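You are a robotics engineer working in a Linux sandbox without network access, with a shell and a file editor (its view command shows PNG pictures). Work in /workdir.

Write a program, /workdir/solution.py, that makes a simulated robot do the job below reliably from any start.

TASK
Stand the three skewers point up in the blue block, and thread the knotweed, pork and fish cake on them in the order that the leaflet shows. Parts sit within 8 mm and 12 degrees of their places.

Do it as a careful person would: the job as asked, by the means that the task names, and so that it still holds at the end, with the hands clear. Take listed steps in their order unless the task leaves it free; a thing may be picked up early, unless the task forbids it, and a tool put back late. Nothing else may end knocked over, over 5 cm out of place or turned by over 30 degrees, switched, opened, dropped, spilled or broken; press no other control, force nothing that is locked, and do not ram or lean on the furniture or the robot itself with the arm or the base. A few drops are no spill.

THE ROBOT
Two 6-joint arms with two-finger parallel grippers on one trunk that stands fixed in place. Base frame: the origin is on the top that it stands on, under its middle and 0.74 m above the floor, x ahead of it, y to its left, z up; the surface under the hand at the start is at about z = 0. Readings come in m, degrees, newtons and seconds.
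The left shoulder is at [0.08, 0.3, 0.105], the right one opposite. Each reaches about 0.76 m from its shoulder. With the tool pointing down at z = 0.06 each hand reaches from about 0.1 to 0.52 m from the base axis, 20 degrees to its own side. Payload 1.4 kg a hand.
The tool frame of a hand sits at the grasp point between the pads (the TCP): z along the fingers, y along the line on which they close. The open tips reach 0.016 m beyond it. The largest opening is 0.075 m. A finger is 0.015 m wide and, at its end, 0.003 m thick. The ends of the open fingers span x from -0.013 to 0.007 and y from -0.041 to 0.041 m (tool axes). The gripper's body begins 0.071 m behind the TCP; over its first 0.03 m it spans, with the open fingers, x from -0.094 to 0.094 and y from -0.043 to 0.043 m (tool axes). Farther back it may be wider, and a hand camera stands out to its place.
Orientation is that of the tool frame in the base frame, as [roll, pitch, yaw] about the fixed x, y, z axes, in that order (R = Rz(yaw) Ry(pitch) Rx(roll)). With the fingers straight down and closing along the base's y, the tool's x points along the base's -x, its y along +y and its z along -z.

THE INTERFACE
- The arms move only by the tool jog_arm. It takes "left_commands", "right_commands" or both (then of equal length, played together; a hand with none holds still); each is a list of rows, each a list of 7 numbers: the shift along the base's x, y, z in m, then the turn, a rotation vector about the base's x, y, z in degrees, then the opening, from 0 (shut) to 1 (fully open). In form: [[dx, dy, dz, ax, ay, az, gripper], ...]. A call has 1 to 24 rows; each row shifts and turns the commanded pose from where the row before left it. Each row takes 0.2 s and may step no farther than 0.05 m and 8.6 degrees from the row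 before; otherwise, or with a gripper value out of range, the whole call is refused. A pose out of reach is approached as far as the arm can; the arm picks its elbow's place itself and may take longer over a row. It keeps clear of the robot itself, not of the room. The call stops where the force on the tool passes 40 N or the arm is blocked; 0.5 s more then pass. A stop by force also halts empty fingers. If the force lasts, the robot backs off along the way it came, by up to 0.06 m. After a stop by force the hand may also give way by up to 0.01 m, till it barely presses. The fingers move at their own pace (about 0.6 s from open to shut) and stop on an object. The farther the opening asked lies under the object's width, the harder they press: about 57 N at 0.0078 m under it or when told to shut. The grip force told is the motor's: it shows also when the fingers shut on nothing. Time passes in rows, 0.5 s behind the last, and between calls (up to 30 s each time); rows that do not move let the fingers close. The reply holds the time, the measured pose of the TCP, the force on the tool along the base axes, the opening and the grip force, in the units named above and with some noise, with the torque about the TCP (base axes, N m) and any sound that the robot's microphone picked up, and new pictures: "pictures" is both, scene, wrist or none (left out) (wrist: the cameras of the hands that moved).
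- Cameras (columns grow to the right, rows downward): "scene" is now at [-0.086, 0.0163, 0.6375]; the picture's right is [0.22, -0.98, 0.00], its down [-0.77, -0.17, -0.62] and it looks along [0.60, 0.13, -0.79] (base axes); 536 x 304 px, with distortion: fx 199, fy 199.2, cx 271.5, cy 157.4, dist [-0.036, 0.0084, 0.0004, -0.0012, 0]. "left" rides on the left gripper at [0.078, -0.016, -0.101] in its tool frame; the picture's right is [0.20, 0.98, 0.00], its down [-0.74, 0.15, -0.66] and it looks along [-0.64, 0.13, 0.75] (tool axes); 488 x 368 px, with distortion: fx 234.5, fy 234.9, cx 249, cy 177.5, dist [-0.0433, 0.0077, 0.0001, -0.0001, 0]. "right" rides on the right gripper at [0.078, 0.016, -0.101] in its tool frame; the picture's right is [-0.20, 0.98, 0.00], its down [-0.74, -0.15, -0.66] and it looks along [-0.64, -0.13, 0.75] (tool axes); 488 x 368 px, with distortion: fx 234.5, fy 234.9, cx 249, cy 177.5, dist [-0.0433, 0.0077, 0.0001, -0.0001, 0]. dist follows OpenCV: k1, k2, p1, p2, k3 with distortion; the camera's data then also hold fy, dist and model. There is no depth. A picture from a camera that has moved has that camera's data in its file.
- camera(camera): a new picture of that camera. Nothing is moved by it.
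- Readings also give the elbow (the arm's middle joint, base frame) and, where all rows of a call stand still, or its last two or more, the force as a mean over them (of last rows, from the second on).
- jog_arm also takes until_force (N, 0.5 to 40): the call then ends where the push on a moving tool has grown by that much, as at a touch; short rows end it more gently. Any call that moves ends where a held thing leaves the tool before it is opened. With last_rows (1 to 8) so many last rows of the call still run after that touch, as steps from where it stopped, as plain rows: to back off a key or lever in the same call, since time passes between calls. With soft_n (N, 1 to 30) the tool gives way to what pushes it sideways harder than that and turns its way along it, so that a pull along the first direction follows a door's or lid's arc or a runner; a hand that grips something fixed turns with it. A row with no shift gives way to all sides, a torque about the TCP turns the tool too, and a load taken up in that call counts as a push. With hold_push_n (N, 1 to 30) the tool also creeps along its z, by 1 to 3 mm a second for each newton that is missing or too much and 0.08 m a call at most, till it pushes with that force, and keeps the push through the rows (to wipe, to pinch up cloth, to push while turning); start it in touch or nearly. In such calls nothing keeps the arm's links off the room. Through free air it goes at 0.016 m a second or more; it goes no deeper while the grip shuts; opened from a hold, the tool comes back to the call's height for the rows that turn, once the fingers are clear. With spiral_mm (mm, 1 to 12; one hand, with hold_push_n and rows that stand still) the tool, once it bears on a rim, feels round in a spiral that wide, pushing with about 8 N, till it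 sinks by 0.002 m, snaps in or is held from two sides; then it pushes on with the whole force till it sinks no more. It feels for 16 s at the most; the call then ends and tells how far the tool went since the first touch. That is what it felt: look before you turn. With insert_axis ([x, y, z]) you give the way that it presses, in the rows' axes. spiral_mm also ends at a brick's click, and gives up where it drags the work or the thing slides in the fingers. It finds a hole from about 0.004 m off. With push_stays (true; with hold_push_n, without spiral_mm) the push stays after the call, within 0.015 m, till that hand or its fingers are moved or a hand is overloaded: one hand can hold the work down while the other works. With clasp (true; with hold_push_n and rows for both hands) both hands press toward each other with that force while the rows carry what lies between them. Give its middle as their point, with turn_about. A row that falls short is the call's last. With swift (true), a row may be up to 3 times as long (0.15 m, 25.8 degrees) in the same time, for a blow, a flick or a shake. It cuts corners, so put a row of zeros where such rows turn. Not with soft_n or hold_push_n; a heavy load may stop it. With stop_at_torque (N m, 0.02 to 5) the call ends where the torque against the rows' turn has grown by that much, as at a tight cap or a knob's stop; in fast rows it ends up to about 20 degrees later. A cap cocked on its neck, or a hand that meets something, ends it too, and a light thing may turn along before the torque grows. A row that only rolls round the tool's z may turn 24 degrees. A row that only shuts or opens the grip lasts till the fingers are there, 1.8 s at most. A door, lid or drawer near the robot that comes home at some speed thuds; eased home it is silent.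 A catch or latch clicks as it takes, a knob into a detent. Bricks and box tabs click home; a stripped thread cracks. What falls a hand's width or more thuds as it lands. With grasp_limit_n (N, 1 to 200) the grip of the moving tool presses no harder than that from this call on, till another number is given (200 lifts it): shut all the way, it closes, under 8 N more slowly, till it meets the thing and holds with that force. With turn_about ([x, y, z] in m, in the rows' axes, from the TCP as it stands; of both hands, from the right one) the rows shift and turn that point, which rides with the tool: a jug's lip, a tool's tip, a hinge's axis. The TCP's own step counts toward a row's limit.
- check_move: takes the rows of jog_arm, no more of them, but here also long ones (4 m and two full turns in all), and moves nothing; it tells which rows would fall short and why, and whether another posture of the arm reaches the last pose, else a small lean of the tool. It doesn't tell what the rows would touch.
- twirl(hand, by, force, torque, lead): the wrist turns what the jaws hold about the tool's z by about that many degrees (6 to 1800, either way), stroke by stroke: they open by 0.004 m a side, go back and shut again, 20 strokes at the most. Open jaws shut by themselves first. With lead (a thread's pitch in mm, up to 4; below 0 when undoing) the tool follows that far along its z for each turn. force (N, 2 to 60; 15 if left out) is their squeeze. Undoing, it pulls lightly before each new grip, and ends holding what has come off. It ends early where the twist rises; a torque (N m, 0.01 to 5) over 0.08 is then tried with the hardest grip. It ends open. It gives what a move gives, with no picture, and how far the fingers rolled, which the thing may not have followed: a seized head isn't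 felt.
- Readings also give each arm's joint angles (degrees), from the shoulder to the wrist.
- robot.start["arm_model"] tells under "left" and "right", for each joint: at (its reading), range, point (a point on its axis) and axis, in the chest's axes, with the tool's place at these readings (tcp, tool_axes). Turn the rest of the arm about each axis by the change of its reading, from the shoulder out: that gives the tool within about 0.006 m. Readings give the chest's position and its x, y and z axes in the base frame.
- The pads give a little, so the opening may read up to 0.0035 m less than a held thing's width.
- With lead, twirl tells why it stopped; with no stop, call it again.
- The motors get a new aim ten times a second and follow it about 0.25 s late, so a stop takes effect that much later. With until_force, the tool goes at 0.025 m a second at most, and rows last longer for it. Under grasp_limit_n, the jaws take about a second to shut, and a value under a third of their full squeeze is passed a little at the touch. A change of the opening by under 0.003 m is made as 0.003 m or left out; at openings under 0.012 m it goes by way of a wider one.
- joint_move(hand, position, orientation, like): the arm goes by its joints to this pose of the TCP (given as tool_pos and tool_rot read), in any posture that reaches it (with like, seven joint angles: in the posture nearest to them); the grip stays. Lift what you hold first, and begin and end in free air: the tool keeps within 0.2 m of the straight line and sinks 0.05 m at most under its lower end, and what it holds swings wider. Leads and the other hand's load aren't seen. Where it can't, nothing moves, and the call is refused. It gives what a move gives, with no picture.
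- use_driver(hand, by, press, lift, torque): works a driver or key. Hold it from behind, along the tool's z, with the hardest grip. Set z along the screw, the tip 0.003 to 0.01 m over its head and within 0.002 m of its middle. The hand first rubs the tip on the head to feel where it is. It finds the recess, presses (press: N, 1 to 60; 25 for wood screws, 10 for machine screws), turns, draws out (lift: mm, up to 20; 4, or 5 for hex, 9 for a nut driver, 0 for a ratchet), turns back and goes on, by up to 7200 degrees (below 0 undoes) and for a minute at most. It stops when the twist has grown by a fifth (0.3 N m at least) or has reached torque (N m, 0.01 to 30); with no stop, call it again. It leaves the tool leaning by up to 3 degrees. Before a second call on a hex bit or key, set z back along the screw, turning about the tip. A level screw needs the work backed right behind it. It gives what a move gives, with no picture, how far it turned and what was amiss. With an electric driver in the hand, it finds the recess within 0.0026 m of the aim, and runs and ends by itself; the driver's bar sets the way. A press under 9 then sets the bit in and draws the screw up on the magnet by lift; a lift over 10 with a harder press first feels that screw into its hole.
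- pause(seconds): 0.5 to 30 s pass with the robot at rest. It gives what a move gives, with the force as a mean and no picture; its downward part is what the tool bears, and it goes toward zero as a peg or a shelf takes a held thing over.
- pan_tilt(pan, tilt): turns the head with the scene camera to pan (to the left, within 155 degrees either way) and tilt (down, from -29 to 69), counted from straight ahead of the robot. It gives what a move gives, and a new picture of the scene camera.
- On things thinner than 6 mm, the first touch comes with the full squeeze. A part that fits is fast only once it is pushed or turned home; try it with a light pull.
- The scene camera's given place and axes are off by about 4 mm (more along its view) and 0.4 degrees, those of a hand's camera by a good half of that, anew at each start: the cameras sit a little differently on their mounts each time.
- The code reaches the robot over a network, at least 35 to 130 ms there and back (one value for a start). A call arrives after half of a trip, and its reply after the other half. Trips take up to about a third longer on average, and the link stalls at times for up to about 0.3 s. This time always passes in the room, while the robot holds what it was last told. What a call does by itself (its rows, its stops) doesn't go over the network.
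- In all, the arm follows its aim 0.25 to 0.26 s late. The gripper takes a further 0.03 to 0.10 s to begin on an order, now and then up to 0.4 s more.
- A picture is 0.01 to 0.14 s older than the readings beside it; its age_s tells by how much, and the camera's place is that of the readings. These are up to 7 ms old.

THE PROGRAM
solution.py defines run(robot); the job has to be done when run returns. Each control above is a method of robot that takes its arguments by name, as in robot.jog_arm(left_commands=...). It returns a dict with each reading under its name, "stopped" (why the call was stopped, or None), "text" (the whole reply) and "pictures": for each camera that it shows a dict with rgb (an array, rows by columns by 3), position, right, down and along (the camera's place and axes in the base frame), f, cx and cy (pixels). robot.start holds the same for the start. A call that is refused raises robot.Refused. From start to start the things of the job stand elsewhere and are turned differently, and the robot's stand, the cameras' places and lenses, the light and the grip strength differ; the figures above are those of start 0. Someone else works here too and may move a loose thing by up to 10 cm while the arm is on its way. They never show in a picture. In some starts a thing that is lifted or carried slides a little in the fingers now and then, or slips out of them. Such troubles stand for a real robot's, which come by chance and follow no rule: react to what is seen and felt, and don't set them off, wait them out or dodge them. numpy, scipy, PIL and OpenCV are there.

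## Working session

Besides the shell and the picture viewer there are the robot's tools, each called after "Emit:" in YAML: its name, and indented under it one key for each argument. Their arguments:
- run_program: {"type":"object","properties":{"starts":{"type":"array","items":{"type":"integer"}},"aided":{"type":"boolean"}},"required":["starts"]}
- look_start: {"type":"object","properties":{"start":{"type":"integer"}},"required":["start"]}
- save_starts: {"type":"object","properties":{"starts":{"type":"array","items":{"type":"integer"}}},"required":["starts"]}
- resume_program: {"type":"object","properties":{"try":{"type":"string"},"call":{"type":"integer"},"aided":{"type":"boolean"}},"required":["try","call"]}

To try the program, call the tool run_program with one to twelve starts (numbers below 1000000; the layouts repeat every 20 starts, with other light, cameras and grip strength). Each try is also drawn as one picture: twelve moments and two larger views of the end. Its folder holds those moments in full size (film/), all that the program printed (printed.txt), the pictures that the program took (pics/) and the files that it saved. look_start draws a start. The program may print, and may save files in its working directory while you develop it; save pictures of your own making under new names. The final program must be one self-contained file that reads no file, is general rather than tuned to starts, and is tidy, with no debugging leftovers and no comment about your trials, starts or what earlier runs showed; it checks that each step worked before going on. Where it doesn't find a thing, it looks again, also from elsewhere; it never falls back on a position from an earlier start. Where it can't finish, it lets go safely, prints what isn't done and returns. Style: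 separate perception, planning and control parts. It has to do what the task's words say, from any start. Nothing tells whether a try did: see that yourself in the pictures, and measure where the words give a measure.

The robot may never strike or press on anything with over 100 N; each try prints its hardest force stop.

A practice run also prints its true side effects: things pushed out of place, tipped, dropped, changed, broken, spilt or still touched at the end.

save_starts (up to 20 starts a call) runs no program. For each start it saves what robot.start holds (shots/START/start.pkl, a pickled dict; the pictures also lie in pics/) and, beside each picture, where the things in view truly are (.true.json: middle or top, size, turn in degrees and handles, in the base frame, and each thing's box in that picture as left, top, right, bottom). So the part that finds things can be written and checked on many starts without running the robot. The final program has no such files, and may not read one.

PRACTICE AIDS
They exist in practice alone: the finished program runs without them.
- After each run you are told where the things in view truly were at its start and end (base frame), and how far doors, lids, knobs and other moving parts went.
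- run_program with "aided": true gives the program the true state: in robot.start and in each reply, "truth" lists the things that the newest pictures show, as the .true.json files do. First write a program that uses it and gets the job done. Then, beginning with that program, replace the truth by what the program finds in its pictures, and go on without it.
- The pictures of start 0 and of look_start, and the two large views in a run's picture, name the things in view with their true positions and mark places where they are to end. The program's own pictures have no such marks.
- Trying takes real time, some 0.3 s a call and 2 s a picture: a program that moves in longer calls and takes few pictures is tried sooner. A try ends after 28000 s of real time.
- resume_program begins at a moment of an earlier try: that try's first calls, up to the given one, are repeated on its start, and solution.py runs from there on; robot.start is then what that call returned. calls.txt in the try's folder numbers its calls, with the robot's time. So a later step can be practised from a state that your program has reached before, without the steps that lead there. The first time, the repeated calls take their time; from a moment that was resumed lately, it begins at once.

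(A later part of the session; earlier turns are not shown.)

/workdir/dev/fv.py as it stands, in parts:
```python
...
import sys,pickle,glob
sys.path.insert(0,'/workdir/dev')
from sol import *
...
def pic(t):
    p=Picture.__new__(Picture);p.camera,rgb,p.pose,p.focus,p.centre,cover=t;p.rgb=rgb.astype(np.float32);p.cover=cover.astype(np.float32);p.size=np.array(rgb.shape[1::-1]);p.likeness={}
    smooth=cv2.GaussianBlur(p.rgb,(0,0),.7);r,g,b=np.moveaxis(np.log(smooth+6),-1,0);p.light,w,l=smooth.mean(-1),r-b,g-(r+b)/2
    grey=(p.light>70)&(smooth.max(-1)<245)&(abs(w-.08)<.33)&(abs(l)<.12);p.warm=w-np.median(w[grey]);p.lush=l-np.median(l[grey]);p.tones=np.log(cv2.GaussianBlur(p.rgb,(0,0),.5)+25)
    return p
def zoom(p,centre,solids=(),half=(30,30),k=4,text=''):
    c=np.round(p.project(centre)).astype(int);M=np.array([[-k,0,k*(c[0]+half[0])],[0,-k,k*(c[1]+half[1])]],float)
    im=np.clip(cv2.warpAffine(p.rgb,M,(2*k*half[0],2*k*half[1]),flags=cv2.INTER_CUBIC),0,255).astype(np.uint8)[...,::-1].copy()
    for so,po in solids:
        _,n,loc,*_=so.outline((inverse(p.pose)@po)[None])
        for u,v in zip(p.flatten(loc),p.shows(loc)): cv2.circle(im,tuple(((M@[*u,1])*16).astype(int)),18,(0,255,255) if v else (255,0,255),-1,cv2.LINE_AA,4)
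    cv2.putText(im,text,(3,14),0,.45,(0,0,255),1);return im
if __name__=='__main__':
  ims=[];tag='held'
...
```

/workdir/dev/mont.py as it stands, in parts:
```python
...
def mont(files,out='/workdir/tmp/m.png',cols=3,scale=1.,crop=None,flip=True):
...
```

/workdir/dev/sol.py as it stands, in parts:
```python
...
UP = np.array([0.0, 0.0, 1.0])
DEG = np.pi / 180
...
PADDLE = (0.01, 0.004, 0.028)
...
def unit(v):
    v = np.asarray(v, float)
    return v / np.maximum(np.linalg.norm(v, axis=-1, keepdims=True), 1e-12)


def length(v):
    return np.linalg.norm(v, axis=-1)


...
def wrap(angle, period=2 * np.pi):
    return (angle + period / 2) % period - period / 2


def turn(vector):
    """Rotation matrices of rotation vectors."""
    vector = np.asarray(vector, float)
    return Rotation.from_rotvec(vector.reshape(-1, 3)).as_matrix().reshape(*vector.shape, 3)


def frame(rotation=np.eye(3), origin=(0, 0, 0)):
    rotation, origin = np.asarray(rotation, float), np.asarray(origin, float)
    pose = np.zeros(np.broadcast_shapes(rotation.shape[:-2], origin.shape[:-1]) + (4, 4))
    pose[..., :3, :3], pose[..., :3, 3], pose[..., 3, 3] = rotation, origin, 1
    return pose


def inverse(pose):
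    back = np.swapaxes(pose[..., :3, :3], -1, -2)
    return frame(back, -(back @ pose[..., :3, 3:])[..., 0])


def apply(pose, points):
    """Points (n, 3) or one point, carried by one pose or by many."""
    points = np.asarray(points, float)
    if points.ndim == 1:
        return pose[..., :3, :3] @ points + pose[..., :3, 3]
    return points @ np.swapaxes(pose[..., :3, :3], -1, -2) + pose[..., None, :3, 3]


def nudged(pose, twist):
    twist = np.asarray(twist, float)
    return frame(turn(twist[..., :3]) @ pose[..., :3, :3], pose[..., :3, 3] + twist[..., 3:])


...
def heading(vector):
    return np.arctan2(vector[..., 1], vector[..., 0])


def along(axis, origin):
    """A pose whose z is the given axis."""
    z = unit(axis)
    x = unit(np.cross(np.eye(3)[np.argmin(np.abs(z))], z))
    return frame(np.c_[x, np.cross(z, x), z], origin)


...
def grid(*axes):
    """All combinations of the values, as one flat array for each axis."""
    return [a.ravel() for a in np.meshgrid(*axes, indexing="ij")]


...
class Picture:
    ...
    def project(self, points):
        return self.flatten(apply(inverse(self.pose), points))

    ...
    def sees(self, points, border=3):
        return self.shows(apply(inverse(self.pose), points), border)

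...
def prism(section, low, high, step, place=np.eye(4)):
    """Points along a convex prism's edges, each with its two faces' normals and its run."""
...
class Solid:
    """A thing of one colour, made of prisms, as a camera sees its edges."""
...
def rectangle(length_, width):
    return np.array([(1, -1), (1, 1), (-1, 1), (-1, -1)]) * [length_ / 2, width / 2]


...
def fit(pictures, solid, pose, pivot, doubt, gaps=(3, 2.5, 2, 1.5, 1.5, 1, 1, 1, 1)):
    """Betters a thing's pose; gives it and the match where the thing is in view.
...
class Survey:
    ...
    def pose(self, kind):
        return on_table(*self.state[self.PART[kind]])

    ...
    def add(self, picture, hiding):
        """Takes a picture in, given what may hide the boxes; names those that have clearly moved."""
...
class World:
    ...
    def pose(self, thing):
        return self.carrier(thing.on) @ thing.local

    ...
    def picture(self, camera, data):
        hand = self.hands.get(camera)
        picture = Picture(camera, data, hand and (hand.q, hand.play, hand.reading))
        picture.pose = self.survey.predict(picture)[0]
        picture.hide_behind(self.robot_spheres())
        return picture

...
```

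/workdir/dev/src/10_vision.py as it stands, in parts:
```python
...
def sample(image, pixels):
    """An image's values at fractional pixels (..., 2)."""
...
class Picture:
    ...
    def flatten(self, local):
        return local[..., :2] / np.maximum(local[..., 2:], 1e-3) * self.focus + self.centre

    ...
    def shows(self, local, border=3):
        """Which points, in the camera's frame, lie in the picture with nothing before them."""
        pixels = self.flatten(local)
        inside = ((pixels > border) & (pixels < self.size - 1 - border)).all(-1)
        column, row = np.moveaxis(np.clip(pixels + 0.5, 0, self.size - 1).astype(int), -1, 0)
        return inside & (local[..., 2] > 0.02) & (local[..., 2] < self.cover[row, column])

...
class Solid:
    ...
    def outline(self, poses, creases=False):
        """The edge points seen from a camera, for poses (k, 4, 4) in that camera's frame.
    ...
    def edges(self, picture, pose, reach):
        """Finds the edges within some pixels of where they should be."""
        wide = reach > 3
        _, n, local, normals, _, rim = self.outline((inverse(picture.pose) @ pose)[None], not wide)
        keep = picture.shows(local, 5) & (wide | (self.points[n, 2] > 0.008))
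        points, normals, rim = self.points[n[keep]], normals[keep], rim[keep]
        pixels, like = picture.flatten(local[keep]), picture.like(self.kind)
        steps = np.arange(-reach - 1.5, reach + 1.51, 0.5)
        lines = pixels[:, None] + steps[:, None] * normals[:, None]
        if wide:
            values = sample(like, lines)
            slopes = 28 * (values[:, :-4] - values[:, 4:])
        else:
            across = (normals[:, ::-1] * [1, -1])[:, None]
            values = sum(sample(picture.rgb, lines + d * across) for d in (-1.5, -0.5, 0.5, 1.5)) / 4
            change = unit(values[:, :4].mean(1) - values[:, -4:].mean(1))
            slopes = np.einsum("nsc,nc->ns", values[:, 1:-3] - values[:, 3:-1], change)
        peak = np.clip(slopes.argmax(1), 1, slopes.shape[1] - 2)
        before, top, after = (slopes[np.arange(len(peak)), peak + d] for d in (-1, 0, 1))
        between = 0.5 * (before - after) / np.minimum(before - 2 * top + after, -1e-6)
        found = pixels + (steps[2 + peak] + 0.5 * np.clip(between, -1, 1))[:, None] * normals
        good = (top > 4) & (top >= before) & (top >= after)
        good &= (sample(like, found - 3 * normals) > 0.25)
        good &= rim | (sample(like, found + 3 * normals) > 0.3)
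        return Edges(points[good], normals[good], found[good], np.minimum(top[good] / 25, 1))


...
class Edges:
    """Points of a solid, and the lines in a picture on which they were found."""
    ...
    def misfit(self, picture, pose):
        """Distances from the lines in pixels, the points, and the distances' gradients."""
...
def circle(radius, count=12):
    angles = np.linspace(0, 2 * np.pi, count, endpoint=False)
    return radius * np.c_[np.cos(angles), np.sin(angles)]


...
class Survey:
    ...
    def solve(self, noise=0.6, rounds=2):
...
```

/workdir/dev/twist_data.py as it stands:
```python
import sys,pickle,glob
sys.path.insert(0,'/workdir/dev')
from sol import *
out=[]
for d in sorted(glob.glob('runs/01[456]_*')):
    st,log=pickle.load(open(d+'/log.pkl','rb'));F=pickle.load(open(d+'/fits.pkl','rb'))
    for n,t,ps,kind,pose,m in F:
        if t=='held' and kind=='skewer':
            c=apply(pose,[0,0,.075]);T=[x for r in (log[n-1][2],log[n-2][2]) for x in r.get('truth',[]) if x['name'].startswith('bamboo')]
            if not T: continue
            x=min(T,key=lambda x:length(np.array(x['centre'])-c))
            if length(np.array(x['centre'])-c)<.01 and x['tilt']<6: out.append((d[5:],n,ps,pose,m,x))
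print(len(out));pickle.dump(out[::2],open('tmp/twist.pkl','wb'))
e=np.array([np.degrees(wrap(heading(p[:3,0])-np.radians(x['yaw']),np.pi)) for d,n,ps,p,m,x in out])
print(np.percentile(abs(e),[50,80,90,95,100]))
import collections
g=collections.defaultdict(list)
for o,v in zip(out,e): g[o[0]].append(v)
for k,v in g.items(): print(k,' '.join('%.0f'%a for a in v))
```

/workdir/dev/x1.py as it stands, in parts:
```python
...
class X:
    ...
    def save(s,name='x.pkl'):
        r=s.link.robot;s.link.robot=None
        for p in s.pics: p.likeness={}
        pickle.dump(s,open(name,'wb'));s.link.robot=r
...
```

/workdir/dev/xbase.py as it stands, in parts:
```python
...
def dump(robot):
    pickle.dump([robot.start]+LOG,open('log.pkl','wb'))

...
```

```bash
cd /workdir; export OPENBLAS_NUM_THREADS=1; cat > dev/t_twist.py <<'E'
import sys,pickle,glob,time
sys.path.insert(0,'/workdir/dev')
from sol import *
from fv import pic
D=pickle.load(open('/workdir/tmp/twist.pkl','rb'))
def err(p,x): return np.degrees(wrap(heading(p[:3,0])-np.radians(x['yaw']),np.pi))
def report(name,e):
    e=np.array(e);print(name,'n',len(e),'abs pct 50/80/90/95/100',np.round(np.percentile(abs(e),[50,80,90,95,100]),1),'mean %.1f'%e.mean())
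PAD_ONLY=Solid('skewer',prism(rectangle(*PADDLE[:2]),0,PADDLE[2],0.001));PAD_ONLY.SHARP=.5
if __name__=='__main__':
  S=[(d,n,[pic(p) for p in ps],pose,m,x) for d,n,ps,pose,m,x in D[::3] if pose[2,3]>.042]
  report('logged',[err(s[3],s[5]) for s in S])
  for sharp in (0,.5,1):
   for g in (1,.7):
    PAD_ONLY.SHARP=sharp
    report(f'fit sharp {sharp} gap {g}',[err(fit(ps,PAD_ONLY,pose,pose,[0,0,10*DEG,.001,.001,.0015],(1.5,1,g,g,g))[0],x) for d,n,ps,pose,m,x in S])
E
python3 dev/t_twist.py
```

```text
logged n 72 abs pct 50/80/90/95/100 [ 3.3  8.9  9.9 11.8 13.3] mean -2.6
fit sharp 0 gap 1 n 72 abs pct 50/80/90/95/100 [16.7 23.  26.7 27.8 33.4] mean 0.6
fit sharp 0 gap 0.7 n 72 abs pct 50/80/90/95/100 [17.1 22.7 26.4 27.5 32.5] mean 0.5
fit sharp 0.5 gap 1 n 72 abs pct 50/80/90/95/100 [14.1 18.5 23.7 27.2 30.7] mean 2.4
fit sharp 0.5 gap 0.7 n 72 abs pct 50/80/90/95/100 [13.9 18.  22.8 25.7 30. ] mean 2.0
fit sharp 1 gap 1 n 72 abs pct 50/80/90/95/100 [10.  14.1 19.7 23.9 28.3] mean 1.5
fit sharp 1 gap 0.7 n 72 abs pct 50/80/90/95/100 [ 9.8 13.4 19.7 21.2 27.9] mean 1.3
```

```bash
cd /workdir; export OPENBLAS_NUM_THREADS=1; cat > tmp/v.py <<'E'
import sys;sys.path.insert(0,'/workdir/dev')
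from t_twist import *
from fv import zoom
from mont import mont
ims=[];seen=set()
for d,n,ps,pose,m,x in D:
    if pose[2,3]>.05 and d not in seen and len(seen)<12 and d[:3]!='015':
        seen.add(d)
        for p in ps:
            p=pic(p);v=apply(inverse(pose),p.eye)
            ims.append(zoom(p,apply(pose,[0,0,.015]),half=(24,24),k=5,text='%s e%.0f az%.0f el%.0f d%.0f'%(d[-2:],err(pose,x),np.degrees(wrap(heading(v),np.pi)),np.degrees(np.arcsin(unit(v)[2])),length(v)*1000)))
mont(ims,'/workdir/tmp/m.png',6,1)
E
python3 tmp/v.py
```

```text
(no output)
```

View /workdir/tmp/m.png

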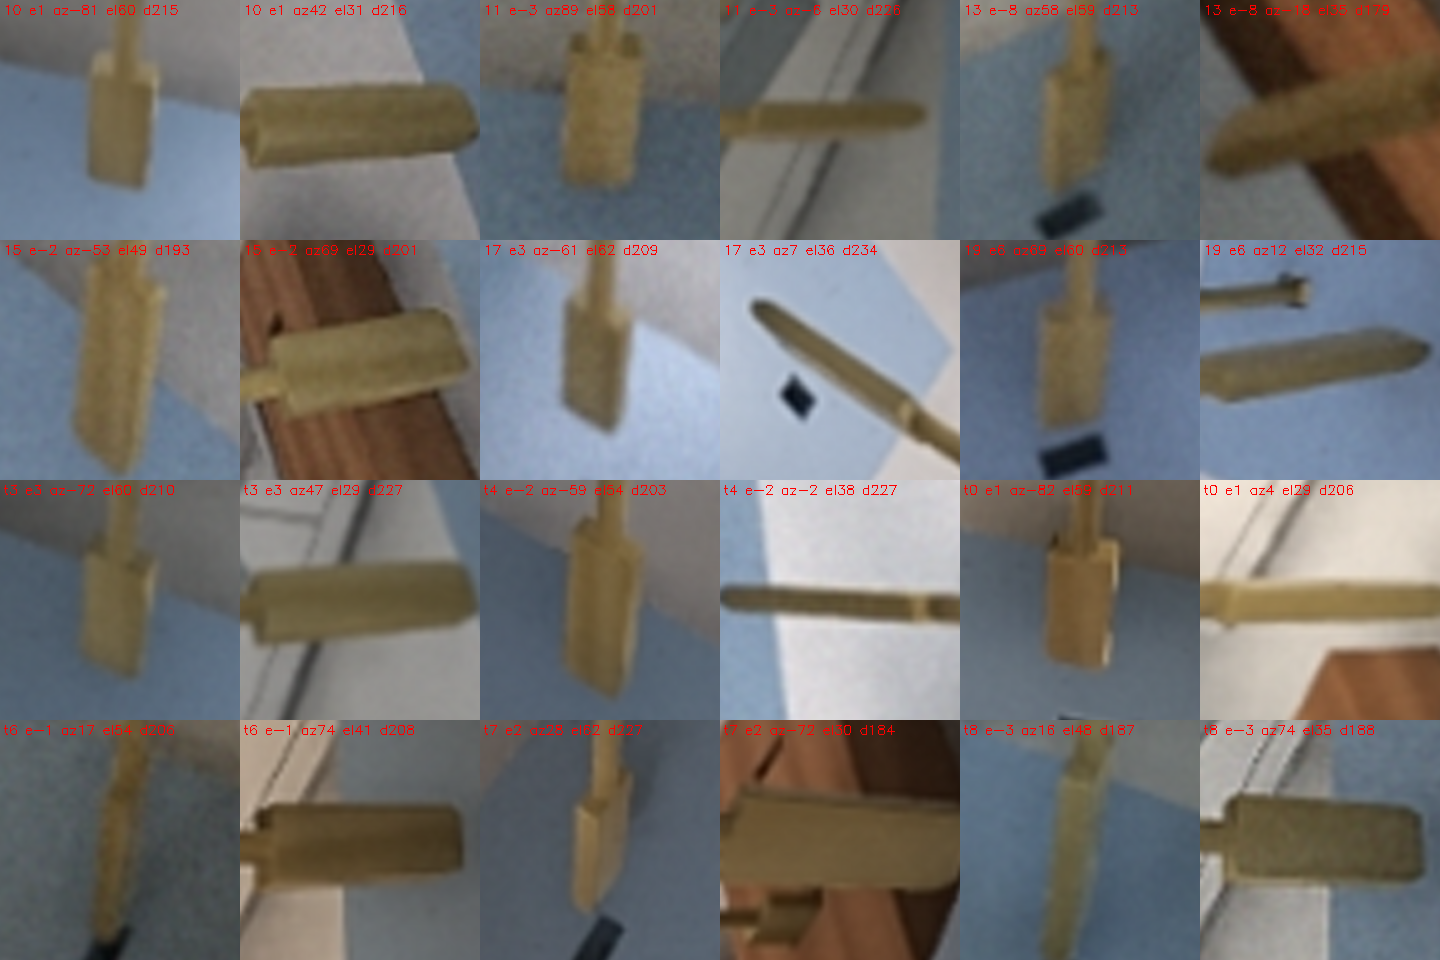

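```bash
cd /workdir; export OPENBLAS_NUM_THREADS=1; sed -n 540,605p dev/src/10_vision.py; cat > dev/t_twist2.py <<'E'
import sys;sys.path.insert(0,'/workdir/dev')
from t_twist import *
def mk(w=.01,t=.004,step=.001):
    shaft=prism(circle(SKEWER_RADIUS,16),PADDLE[2]+.004,.07,.002);shaft=shaft[abs(shaft[:,1,2])<.5]
    return Solid('skewer',prism(rectangle(w,t),0,PADDLE[2],step),shaft)
def edges(self,picture,pose,reach,minlike=.15,D=1.5):
    _,n,local,normals,lens,rim=self.outline((inverse(picture.pose)@pose)[None],False)
    keep=picture.shows(local,5)&(abs(self.points[n,2]-PADDLE[2])>.002)
    points,normals,lens=self.points[n[keep]],normals[keep],lens[keep]
    pixels,like=picture.flatten(local[keep]),picture.like(self.kind)
    steps=np.arange(-reach-1.5,reach+1.51,.5)
    lines=pixels[:,None]+steps[:,None]*normals[:,None]
    across=(normals[:,::-1]*[1,-1])[:,None]
    values=sum(sample(picture.rgb,lines+d*across) for d in (-D,-D/3,D/3,D))/4
    change=unit(values[:,:4].mean(1)-values[:,-4:].mean(1))
    slopes=np.einsum("nsc,nc->ns",values[:,1:-3]-values[:,3:-1],change)
    peak=np.clip(slopes.argmax(1),1,slopes.shape[1]-2)
    before,top,after=(slopes[np.arange(len(peak)),peak+d] for d in (-1,0,1))
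    between=.5*(before-after)/np.minimum(before-2*top+after,-1e-6)
    found=pixels+(steps[2+peak]+.5*np.clip(between,-1,1))[:,None]*normals
    good=(top>4)&(top>=before)&(top>=after)&(sample(like,found-1.5*normals)>minlike)
    return Edges(points[good],normals[good],found[good],(np.minimum(top/25,1)*lens/.001)[good])
def twist_of(ps,solid,pose,sb=.2,sig=.5,prior=7,fixb=0,ret=False,reaches=(2.5,2,1.5,1.5),**k):
    # unknown: twist, per picture (du,dv,tilt,bias)
    x=np.zeros(1+4*len(ps));P=np.r_[prior*DEG,np.tile([.002,.002,1.5*DEG,sb],len(ps))]
    def placed(i):
        p=ps[i];u=x[1+4*i:5+4*i];sight=unit(pose[:3,3]-p.eye);a=along(sight,(0,0,0))[:3,:3]
        return nudged(pose,np.r_[x[0]*pose[:3,2]+u[2]*sight,a[:,:2]@u[:2]]),a
    for reach in reaches:
        E=[edges(solid,p,placed(i)[0],reach,**k) for i,p in enumerate(ps)]
        for it in range(3):
            H=np.diag(P**-2);g=x*P**-2
            for i,p in enumerate(ps):
                T,a=placed(i);r,pts,G=E[i].misfit(p,T);r=r+x[4+4*i]+fixb;M=np.cross(pts-T[:3,3],G)
                J=np.zeros((len(r),len(x)));J[:,0]=M@T[:3,2];J[:,1+4*i:3+4*i]=G@a[:,:2];J[:,3+4*i]=M@a[:,2];J[:,4+4*i]=1
                w=E[i].weights/(1+(r/.4)**2)/sig**2
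                H+=J.T@(w[:,None]*J);g+=J.T@(w*r)
            x-=np.linalg.solve(H,g)
    out=pose@frame(turn(x[0]*UP))
    return (out,np.degrees(np.sqrt(np.linalg.inv(H)[0,0])),x) if ret else out
if __name__=='__main__':
  S=[(d,n,[pic(p) for p in ps],pose,m,x) for d,n,ps,pose,m,x in D[::2] if pose[2,3]>.042]
  report('logged',[err(s[3],s[5]) for s in S]);so=mk()
  for kw in (dict(),dict(sb=.02),dict(sb=1),dict(D=.5),dict(minlike=-1),dict(sig=1)):
    report(str(kw),[err(twist_of(ps,so,pose,**kw),x) for d,n,ps,pose,m,x in S])
  R=[twist_of(ps,so,pose,ret=True,sb=1) for d,n,ps,pose,m,x in S];print('bias',np.percentile([r[2][[4,8]] for r in R],[10,50,90],axis=0),'sd',np.percentile([r[1] for r in R],[10,50,90]))
E
python3 dev/t_twist2.py
```

```text
            distances, points, gradients = edges.misfit(picture, box)
            own = -np.c_[np.cross(points - picture.eye, gradients), gradients]
            rows = np.c_[own @ effect, own]
            rows[:, self.PART[kind]] = np.c_[gradients[:, :2],
                                             np.cross(points - box[:3, 3], gradients)[:, 2]]
            weights = edges.weights / (noise ** 2 + distances ** 2)
            matrix += rows.T @ (rows * weights[:, None])
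            vector += rows.T @ (weights * distances)
        return matrix, vector

    def solve(self, noise=0.6, rounds=2):
        size, trust = len(self.state), np.linalg.inv(self.prior_spread)
        for _ in range(rounds):
            matrix, vector, rests = trust.copy(), trust @ (self.state - self.prior), []
            for picture, (found, _) in self.sights.items():
                m, v = self.equations(picture, found, noise)
                rest = np.linalg.solve(m[size:, size:], np.c_[m[size:, :size], v[size:]])
                matrix += m[:size, :size] - m[:size, size:] @ rest[:, :-1]
                vector += v[:size] - m[:size, size:] @ rest[:, -1]
                rests.append(rest)
            self.spread = np.linalg.inv(matrix)
            step = -self.spread @ vector
            self.state += step
            for (picture, (_, jitter)), rest in zip(self.sights.items(), rests):
                jitter -= rest @ np.r_[step, 1]
                picture.pose = nudged(self.predict(picture)[0], jitter)

    def lock_on(self, picture):
        """Where the boxes seem to stand, searched as far as the estimate leaves them open."""
        effect, poses = self.predict(picture)[1], {}
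        for kind, solid in BOXES.items():
            box = poses[kind] = self.pose(kind)
            relative = -effect
            relative[3:] -= np.cross(effect[:3].T, box[:3, 3] - picture.eye).T
            relative[[3, 4, 2], self.PART[kind]] = np.eye(3)
            spread = np.linalg.cholesky(relative @ self.spread @ relative.T + np.diag(picture.jitter ** 2))
            if length(spread[3:].ravel()) > 0.002:
                poses[kind] = nudged(box, search(
                    lambda twists, gap: solid.contrast(picture, nudged(box, twists), gap)[0],
                    spread, (7, 5, 4, 3, 2), 200))
        return poses

    def add(self, picture, hiding):
        """Takes a picture in, given what may hide the boxes; names those that have clearly moved."""
        before = self.state.copy(), self.spread.copy()
        poses, found = self.lock_on(picture), {}
        self.sights[picture] = found, np.zeros(6)
        for kind, solid in BOXES.items():
            match, seen = solid.contrast(picture, poses[kind][None], 3)
            if seen > 0.2 and match > 0.25 * seen:
                found[kind] = solid.edges(picture, poses[kind], 5)
        for noise in (20, 4, 1.5):
            self.solve(noise, 1)
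        picture.hide_behind(hiding())
        for reach in (4, 2.5, 2):
            found.update({kind: BOXES[kind].edges(picture, self.pose(kind), reach) for kind in found})
            self.solve(max(reach / 4, 0.6))
        astray = [kind for kind, solid in BOXES.items()
                  if is_elsewhere(picture, solid, self.state[self.PART[kind]])]
        if astray:
            del self.sights[picture]
            self.state[:], self.spread = before
            picture.pose = self.predict(picture)[0]
        return [kind for kind in astray if picture.is_near(self.pose(kind)[:3, 3])
                and BOXES[kind].share_seen(picture, self.pose(kind)) > 0.5]

logged n 94 abs pct 50/80/90/95/100 [ 3.1  9.2  9.9 10.6 13.2] mean -2.5
{} n 94 abs pct 50/80/90/95/100 [ 2.5  6.   9.1 11.6 16. ] mean 0.3
{'sb': 0.02} n 94 abs pct 50/80/90/95/100 [ 3.6  8.5 10.4 13.6 25.8] mean -0.6
{'sb': 1} n 94 abs pct 50/80/90/95/100 [ 2.3  4.4  7.2 10.3 16.7] mean 0.2
{'D': 0.5} n 94 abs pct 50/80/90/95/100 [ 2.6  5.3  8.3 11.4 15.8] mean 0.0
{'minlike': -1} n 94 abs pct 50/80/90/95/100 [ 2.6  4.7  7.3  9.1 15.7] mean -0.1
{'sig': 1} n 94 abs pct 50/80/90/95/100 [ 3.1  5.3  7.1 11.2 15.8] mean -0.6
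bias [[-0.4035616  -0.36257664]
 [-0.16802738 -0.17089579]
 [ 0.0087661  -0.01805056]] sd [0.87424231 1.41135153 2.77131888]
```

```bash
cd /workdir; export OPENBLAS_NUM_THREADS=1; cat > dev/t_twist3.py <<'E'
import sys;sys.path.insert(0,'/workdir/dev')
from t_twist import *
def strip(p,pose,zs,half=.011,step=.0002):
    v=apply(inverse(pose),p.eye);a=unit(np.cross(UP,v));u=np.arange(-half,half+1e-9,step)
    pts=zs[:,None,None]*UP+u[None,:,None]*a
    W=apply(pose,pts.reshape(-1,3));return u,sample(p.rgb,p.project(W)).reshape(len(zs),len(u),3),p.sees(W).reshape(len(zs),-1).all(1),heading(v)
def width(p,pose,zs,exp):
    u,S,ok,phi=strip(p,pose,zs)
    if ok.mean()<.8: return np.nan,phi
    G=length(S[ok,4:]-S[ok,:-4]);G=G.mean(0);u=u[2:-2];out=[]
    for s in (-1,1):
        m=np.where(abs(u-s*exp/2)<.0022,G,0);k=m.argmax();b,t,a=G[k-1:k+2];out.append(u[k]+.0002*.5*(b-a)/(b-2*t+a))
    return out[1]-out[0],phi
if __name__=='__main__':
  R=[]
  for d,n,ps,pose,m,x in D:
    if pose[2,3]<.042: continue
    pose=pose@frame(turn(-np.radians(err(pose,x))*UP))
    for i,p in enumerate(ps):
        p=pic(p);v=apply(inverse(pose),p.eye);phi=heading(v);exp=.01*abs(np.sin(phi))+.004*abs(np.cos(phi))
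        w,_=width(p,pose,np.linspace(.009,.020,12),exp);ws,_=width(p,pose,np.linspace(.042,.065,12),.004)
        R.append((np.degrees(abs(wrap(phi,np.pi))),w*1000,ws*1000,exp*1000,i))
  R=np.array(R);np.save('/workdir/tmp/w.npy',R)
  im=np.full((620,920,3),255,np.uint8)
  for y in range(0,13): cv2.line(im,(0,610-50*y),(920,610-50*y),(220,220,220));cv2.putText(im,str(y),(0,608-50*y),0,.4,(0,0,0))
  for a,w,ws,e,i in R:
    for v,c in ((e,(0,0,0)),(w,(0,0,255) if i else (0,160,0)),(ws,(255,0,0))):
        if np.isfinite(v) and 0<v<12.5: cv2.circle(im,(int(10+10*a),int(610-50*v)),2,c,-1)
  cv2.imwrite('/workdir/tmp/m.png',im)
E
python3 dev/t_twist3.py
```

```text
(no output)
```

View /workdir/tmp/m.png

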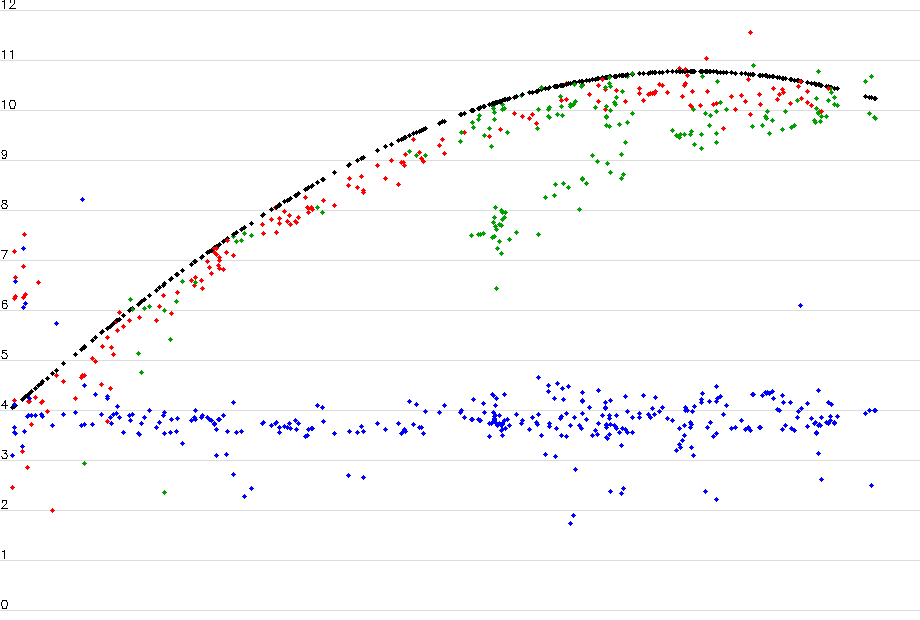

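```bash
cd /workdir; export OPENBLAS_NUM_THREADS=1; cat > dev/t_twist4.py <<'E'
import sys;sys.path.insert(0,'/workdir/dev')
from t_twist import *
TW=DEG*np.arange(-20,20.1,1)
def misfits(p,pose,shrink=.00012,margin=.003,blurs=(.6,.9),gamma=1,slope=True,floor=.5,log=False):
    eye=apply(inverse(pose),p.eye);phi=heading(eye);px=length(eye)/p.focus[0]
    half=(PADDLE[0]*abs(np.sin(phi))+PADDLE[1]*abs(np.cos(phi)))/2+margin
    end=min(.001+.0055*eye[2]/length(eye[:2]),.011)
    u=np.linspace(-half,half,41);z=np.linspace(end,PADDLE[2]-end,16)
    pts=apply(pose,(z[:,None,None]*UP+u[:,None]*unit(np.cross(UP,eye))).reshape(-1,3))
    if p.sees(pts).mean()<.9: return np.zeros(len(TW))
    prof=(255*(sample(p.rgb,p.project(pts)).clip(1)/255)**gamma).reshape(len(z),len(u),3).mean(0)
    tw,off,blur=grid(TW,np.linspace(-.0015,.0015,21),np.array(blurs)*px)
    a=phi-tw
    corners=rectangle(*PADDLE[:2]);side=np.c_[-np.sin(a),np.cos(a)]@corners.T;near=(np.c_[np.cos(a),np.sin(a)]@corners.T).argmax(1)
    hi=side.max(1)-shrink;E=np.c_[-hi,np.clip(side[np.arange(len(a)),near],-hi,hi),hi]+off[:,None]
    St=.5+.5*np.tanh((u[None,:,None]-E[:,None,:])/blur[:,None,None]*.85)
    l,c,r=np.moveaxis(St,-1,0)
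    cols=[1-l,l-c,c-r,r]+([(1-l)*(u+half)/half,r*(u-half)/half] if slope else [])
    A=np.stack(cols,-1);R=np.diag([0,0,0,0,.002,.002][:len(cols)]).astype(float);R[1:3,1:3]=.02*np.array([[1,-1],[-1,1]])
    At=np.swapaxes(A,1,2);b=At@prof;x=np.linalg.solve(At@A+R,b)
    res=(prof**2).sum()-(x*b).sum((1,2))
    res=res.reshape(len(TW),-1).min(1)/prof.size
    return np.log(res+floor)
def est(ps,pose,gain=6,prior=7,**k):
    c=gain*sum(misfits(p,pose,**k) for p in ps)+.5*(TW/(prior*DEG))**2
    w=np.exp(c.min()-c);return pose@frame(turn((w@TW/w.sum())*UP))
if __name__=='__main__':
  S=[(d,n,[pic(p) for p in ps],pose,m,x) for d,n,ps,pose,m,x in D[::2] if pose[2,3]>.042]
  report('logged',[err(s[3],s[5]) for s in S])
  for kw in (dict(),dict(shrink=0),dict(shrink=.00025),dict(gamma=2.2),dict(slope=False),dict(margin=.004),dict(blurs=(.4,.6,.9,1.2)),dict(gain=15),dict(gain=3),dict(floor=2)):
    report(str(kw),[err(est(ps,pose,**kw),x) for d,n,ps,pose,m,x in S])
E
time python3 dev/t_twist4.py
```

```text
logged n 94 abs pct 50/80/90/95/100 [ 3.1  9.2  9.9 10.6 13.2] mean -2.5
{} n 94 abs pct 50/80/90/95/100 [ 2.2  5.   7.  11.2 19. ] mean -1.0
{'shrink': 0} n 94 abs pct 50/80/90/95/100 [ 3.3  5.6  8.5 10.3 19.1] mean -0.8
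{'shrink': 0.00025} n 94 abs pct 50/80/90/95/100 [ 1.6  4.   6.2  9.9 14. ] mean -1.1
{'gamma': 2.2} n 94 abs pct 50/80/90/95/100 [ 1.6  3.4  4.8  7.8 17.8] mean 0.0
{'slope': False} n 94 abs pct 50/80/90/95/100 [ 2.1  5.   6.6  8.6 19.1] mean -0.4
{'margin': 0.004} n 94 abs pct 50/80/90/95/100 [ 2.4  4.8  6.6 10.5 17.9] mean -0.9
{'blurs': (0.4, 0.6, 0.9, 1.2)} n 94 abs pct 50/80/90/95/100 [ 2.   4.6  7.7  9.6 19.1] mean -1.4
{'gain': 15} n 94 abs pct 50/80/90/95/100 [ 2.5  5.3  8.4 14.7 20.4] mean -0.7
{'gain': 3} n 94 abs pct 50/80/90/95/100 [ 2.1  5.1  7.   7.9 10. ] mean -0.9
{'floor': 2} n 94 abs pct 50/80/90/95/100 [ 2.3  4.5  6.2 10.7 18.6] mean -1.0
real	0m14.596s
user	0m12.943s
sys	0m1.553s
```

```bash
cd /workdir; export OPENBLAS_NUM_THREADS=1; cat > tmp/v.py <<'E'
import sys;sys.path.insert(0,'/workdir/dev')
from t_twist4 import *
from fv import zoom
from mont import mont
S=[(d,n,[pic(p) for p in ps],pose,m,x) for d,n,ps,pose,m,x in D if pose[2,3]>.042]
base=dict(gamma=2.2)
for kw in (dict(),dict(shrink=.0002),dict(shrink=.0003),dict(shrink=.0002,slope=False),dict(shrink=.0002,gain=3),dict(shrink=.0002,floor=3),dict(shrink=.0002,blurs=(.7,)),dict(shrink=.0002,margin=.0022)):
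    report(str(kw),[err(est(ps,pose,**{**base,**kw}),x) for d,n,ps,pose,m,x in S])
kw=dict(gamma=2.2,shrink=.0002)
E=[err(est(ps,pose,**kw),x) for d,n,ps,pose,m,x in S];ims=[]
for j in np.argsort(-np.abs(E))[:12]:
    d,n,ps,pose,m,x=S[j];true=pose@frame(turn(-np.radians(err(pose,x))*UP))
    for p in ps:
        v=apply(inverse(true),p.eye);c=misfits(p,pose,**kw)
        im=zoom(p,apply(pose,[0,0,.015]),half=(24,24),k=5,text='%s %d e%.0f az%.0f el%.0f'%(d[-2:],n,E[j],np.degrees(wrap(heading(v),np.pi)),np.degrees(np.arcsin(unit(v)[2]))))
        cv2.polylines(im,[np.c_[120+np.degrees(TW)*5,235-40*(c-c.min())].astype(np.int32)],0,(0,255,255));xx=int(120-5*err(pose,x));cv2.line(im,(xx,200),(xx,240),(0,0,255))
        ims.append(im)
mont(ims,'/workdir/tmp/m.png',6,1)
E
python3 tmp/v.py
```

```text
{} n 179 abs pct 50/80/90/95/100 [ 1.8  3.6  5.5  7.5 18.5] mean -0.2
{'shrink': 0.0002} n 179 abs pct 50/80/90/95/100 [ 1.9  3.9  5.7  6.8 17.4] mean -0.4
{'shrink': 0.0003} n 179 abs pct 50/80/90/95/100 [ 2.5  4.5  6.5  7.9 16.7] mean -0.8
{'shrink': 0.0002, 'slope': False} n 179 abs pct 50/80/90/95/100 [ 1.8  3.6  5.5  8.9 19.1] mean 0.4
{'shrink': 0.0002, 'gain': 3} n 179 abs pct 50/80/90/95/100 [ 2.1  4.2  5.5  6.6 11. ] mean -0.9
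{'shrink': 0.0002, 'floor': 3} n 179 abs pct 50/80/90/95/100 [ 2.2  4.3  5.7  6.9 18. ] mean -0.7
{'shrink': 0.0002, 'blurs': (0.7,)} n 179 abs pct 50/80/90/95/100 [ 2.1  3.8  5.4  7.2 11.4] mean -0.2
{'shrink': 0.0002, 'margin': 0.0022} n 179 abs pct 50/80/90/95/100 [ 2.5  4.   6.   7.8 13.5] mean -1.0
```

View /workdir/tmp/m.png

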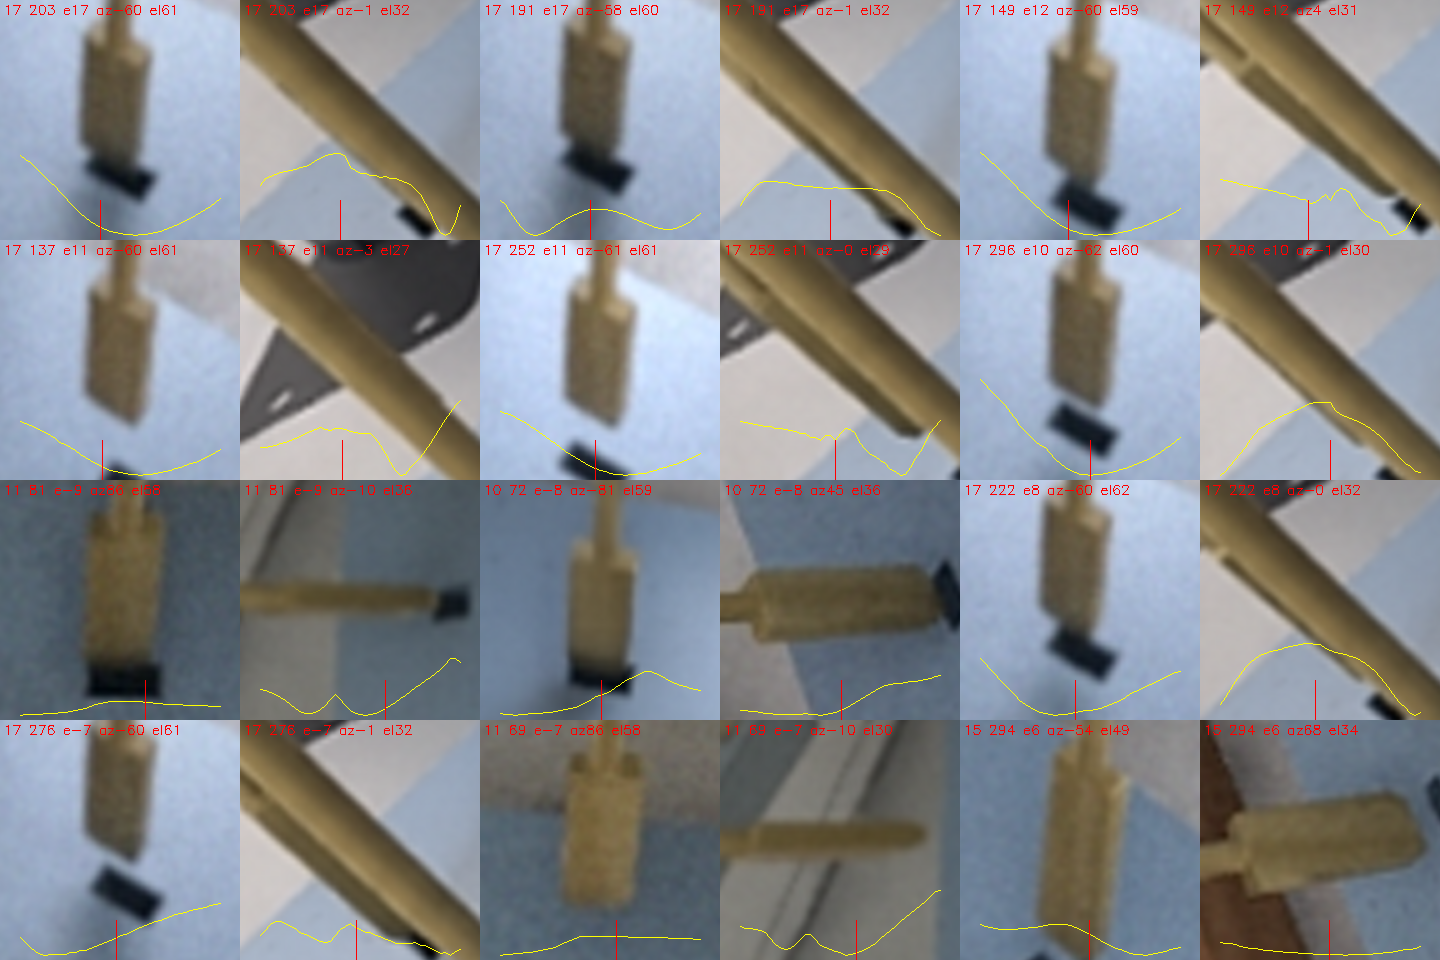

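```bash
cd /workdir; export OPENBLAS_NUM_THREADS=1; sed -i 's/out\[::2\]/out/' dev/twist_data.py; python3 dev/twist_data.py >/dev/null; cat > tmp/v.py <<'E'
import sys;sys.path.insert(0,'/workdir/dev')
from t_twist4 import *
import collections
rows=[]
V=[dict(shrink=.0001,blurs=(.7,)),dict(shrink=.00015,blurs=(.6,.9)),dict(shrink=.00005,blurs=(.6,.9),margin=.004),dict(shrink=.0001,blurs=(.7,),slope=False),dict(shrink=.0001,blurs=(.5,.8),floor=2,margin=.0035)]
for d,n,ps,pose,m,x in D:
    if pose[2,3]<.046 or d=='014_start17': continue
    ps=[pic(p) for p in ps];e0=err(pose,x);true=pose@frame(turn(-np.radians(e0)*UP))
    az=[abs(np.degrees(wrap(heading(apply(inverse(true),p.eye)),np.pi))) for p in ps]
    rows.append((d,e0,az,[[misfits(p,pose,gamma=2.2,**kw) for p in ps] for kw in V]))
pickle.dump(rows,open('tmp/rows.pkl','wb'))
def E(r,v,g=(6,6),prior=7):
    c=g[0]*r[3][v][0]+g[1]*r[3][v][1]+.5*(TW/(prior*DEG))**2;w=np.exp(c.min()-c);return r[1]+np.degrees(w@TW/w.sum())
report('logged',[r[1] for r in rows])
for v in range(len(V)):
    for g in ((6,6),(3,6),(2,4),(3,10),(0,8)): report(f'{v} {g}',[E(r,v,g) for r in rows])
for lo,hi in ((0,12),(12,25),(25,40),(40,55),(55,91)):
    report(f'watcher az {lo}-{hi}',[E(r,0,(3,6)) for r in rows if lo<=r[2][1]<hi])
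E
python3 tmp/v.py
```

```text
logged n 187 abs pct 50/80/90/95/100 [ 3.3  8.9  9.4  9.9 13.2] mean -2.9
0 (6, 6) n 187 abs pct 50/80/90/95/100 [ 2.1  3.8  4.7  5.4 10.1] mean -0.2
0 (3, 6) n 187 abs pct 50/80/90/95/100 [ 2.2  4.7  6.4  7.6 10.5] mean -0.9
0 (2, 4) n 187 abs pct 50/80/90/95/100 [ 2.2  4.9  7.1  7.8 10. ] mean -1.3
0 (3, 10) n 187 abs pct 50/80/90/95/100 [ 2.1  5.4  8.5 10.  13.5] mean -1.1
0 (0, 8) n 187 abs pct 50/80/90/95/100 [ 2.6  6.2 11.6 14.1 16.2] mean -2.2
1 (6, 6) n 187 abs pct 50/80/90/95/100 [1.9 3.6 4.6 5.6 7.9] mean -0.6
1 (3, 6) n 187 abs pct 50/80/90/95/100 [ 2.1  4.3  6.3  7.2 10.1] mean -1.1
1 (2, 4) n 187 abs pct 50/80/90/95/100 [ 2.2  4.6  6.6  7.7 10. ] mean -1.4
1 (3, 10) n 187 abs pct 50/80/90/95/100 [ 2.1  4.6  7.7  9.  12.8] mean -1.2
1 (0, 8) n 187 abs pct 50/80/90/95/100 [ 2.6  5.7 10.9 12.6 15.8] mean -2.1
2 (6, 6) n 187 abs pct 50/80/90/95/100 [1.7 3.4 4.2 5.2 7.5] mean -0.4
2 (3, 6) n 187 abs pct 50/80/90/95/100 [2.  4.2 5.5 6.9 9.8] mean -1.0
2 (2, 4) n 187 abs pct 50/80/90/95/100 [1.9 4.1 5.9 7.4 9.9] mean -1.3
2 (3, 10) n 187 abs pct 50/80/90/95/100 [ 1.8  4.4  6.4  8.5 12.3] mean -1.0
2 (0, 8) n 187 abs pct 50/80/90/95/100 [ 2.5  4.8  8.6 12.  15.2] mean -2.0
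3 (6, 6) n 187 abs pct 50/80/90/95/100 [1.3 2.8 4.  4.7 7.7] mean -0.2
3 (3, 6) n 187 abs pct 50/80/90/95/100 [1.4 3.6 4.8 5.5 8.1] mean -0.6
3 (2, 4) n 187 abs pct 50/80/90/95/100 [1.6 3.7 4.9 5.8 8.3] mean -0.9
3 (3, 10) n 187 abs pct 50/80/90/95/100 [ 1.5  3.6  5.9  6.8 10.2] mean -0.5
3 (0, 8) n 187 abs pct 50/80/90/95/100 [ 1.7  4.8  7.1  9.2 14.8] mean -1.2
4 (6, 6) n 187 abs pct 50/80/90/95/100 [2.1 3.4 4.2 4.8 7.3] mean -0.7
4 (3, 6) n 187 abs pct 50/80/90/95/100 [2.3 4.3 5.4 6.9 8.8] mean -1.4
4 (2, 4) n 187 abs pct 50/80/90/95/100 [2.4 4.9 6.3 7.5 9.4] mean -1.7
4 (3, 10) n 187 abs pct 50/80/90/95/100 [ 1.9  4.4  6.   7.9 10.5] mean -1.4
4 (0, 8) n 187 abs pct 50/80/90/95/100 [ 2.6  5.7  8.5 11.4 13.5] mean -2.4
watcher az 0-12 n 32 abs pct 50/80/90/95/100 [ 1.9  3.8  5.3  8.7 10.5] mean 0.7
watcher az 12-25 n 28 abs pct 50/80/90/95/100 [1.3 2.1 2.8 3.3 5.1] mean 0.1
watcher az 25-40 n 42 abs pct 50/80/90/95/100 [ 4.2  6.1  7.5  8.3 10.2] mean -3.0
watcher az 40-55 n 18 abs pct 50/80/90/95/100 [2.2 3.3 3.6 4.1 6. ] mean -0.0
watcher az 55-91 n 67 abs pct 50/80/90/95/100 [2.8 5.4 6.9 7.3 9.2] mean -1.1
```

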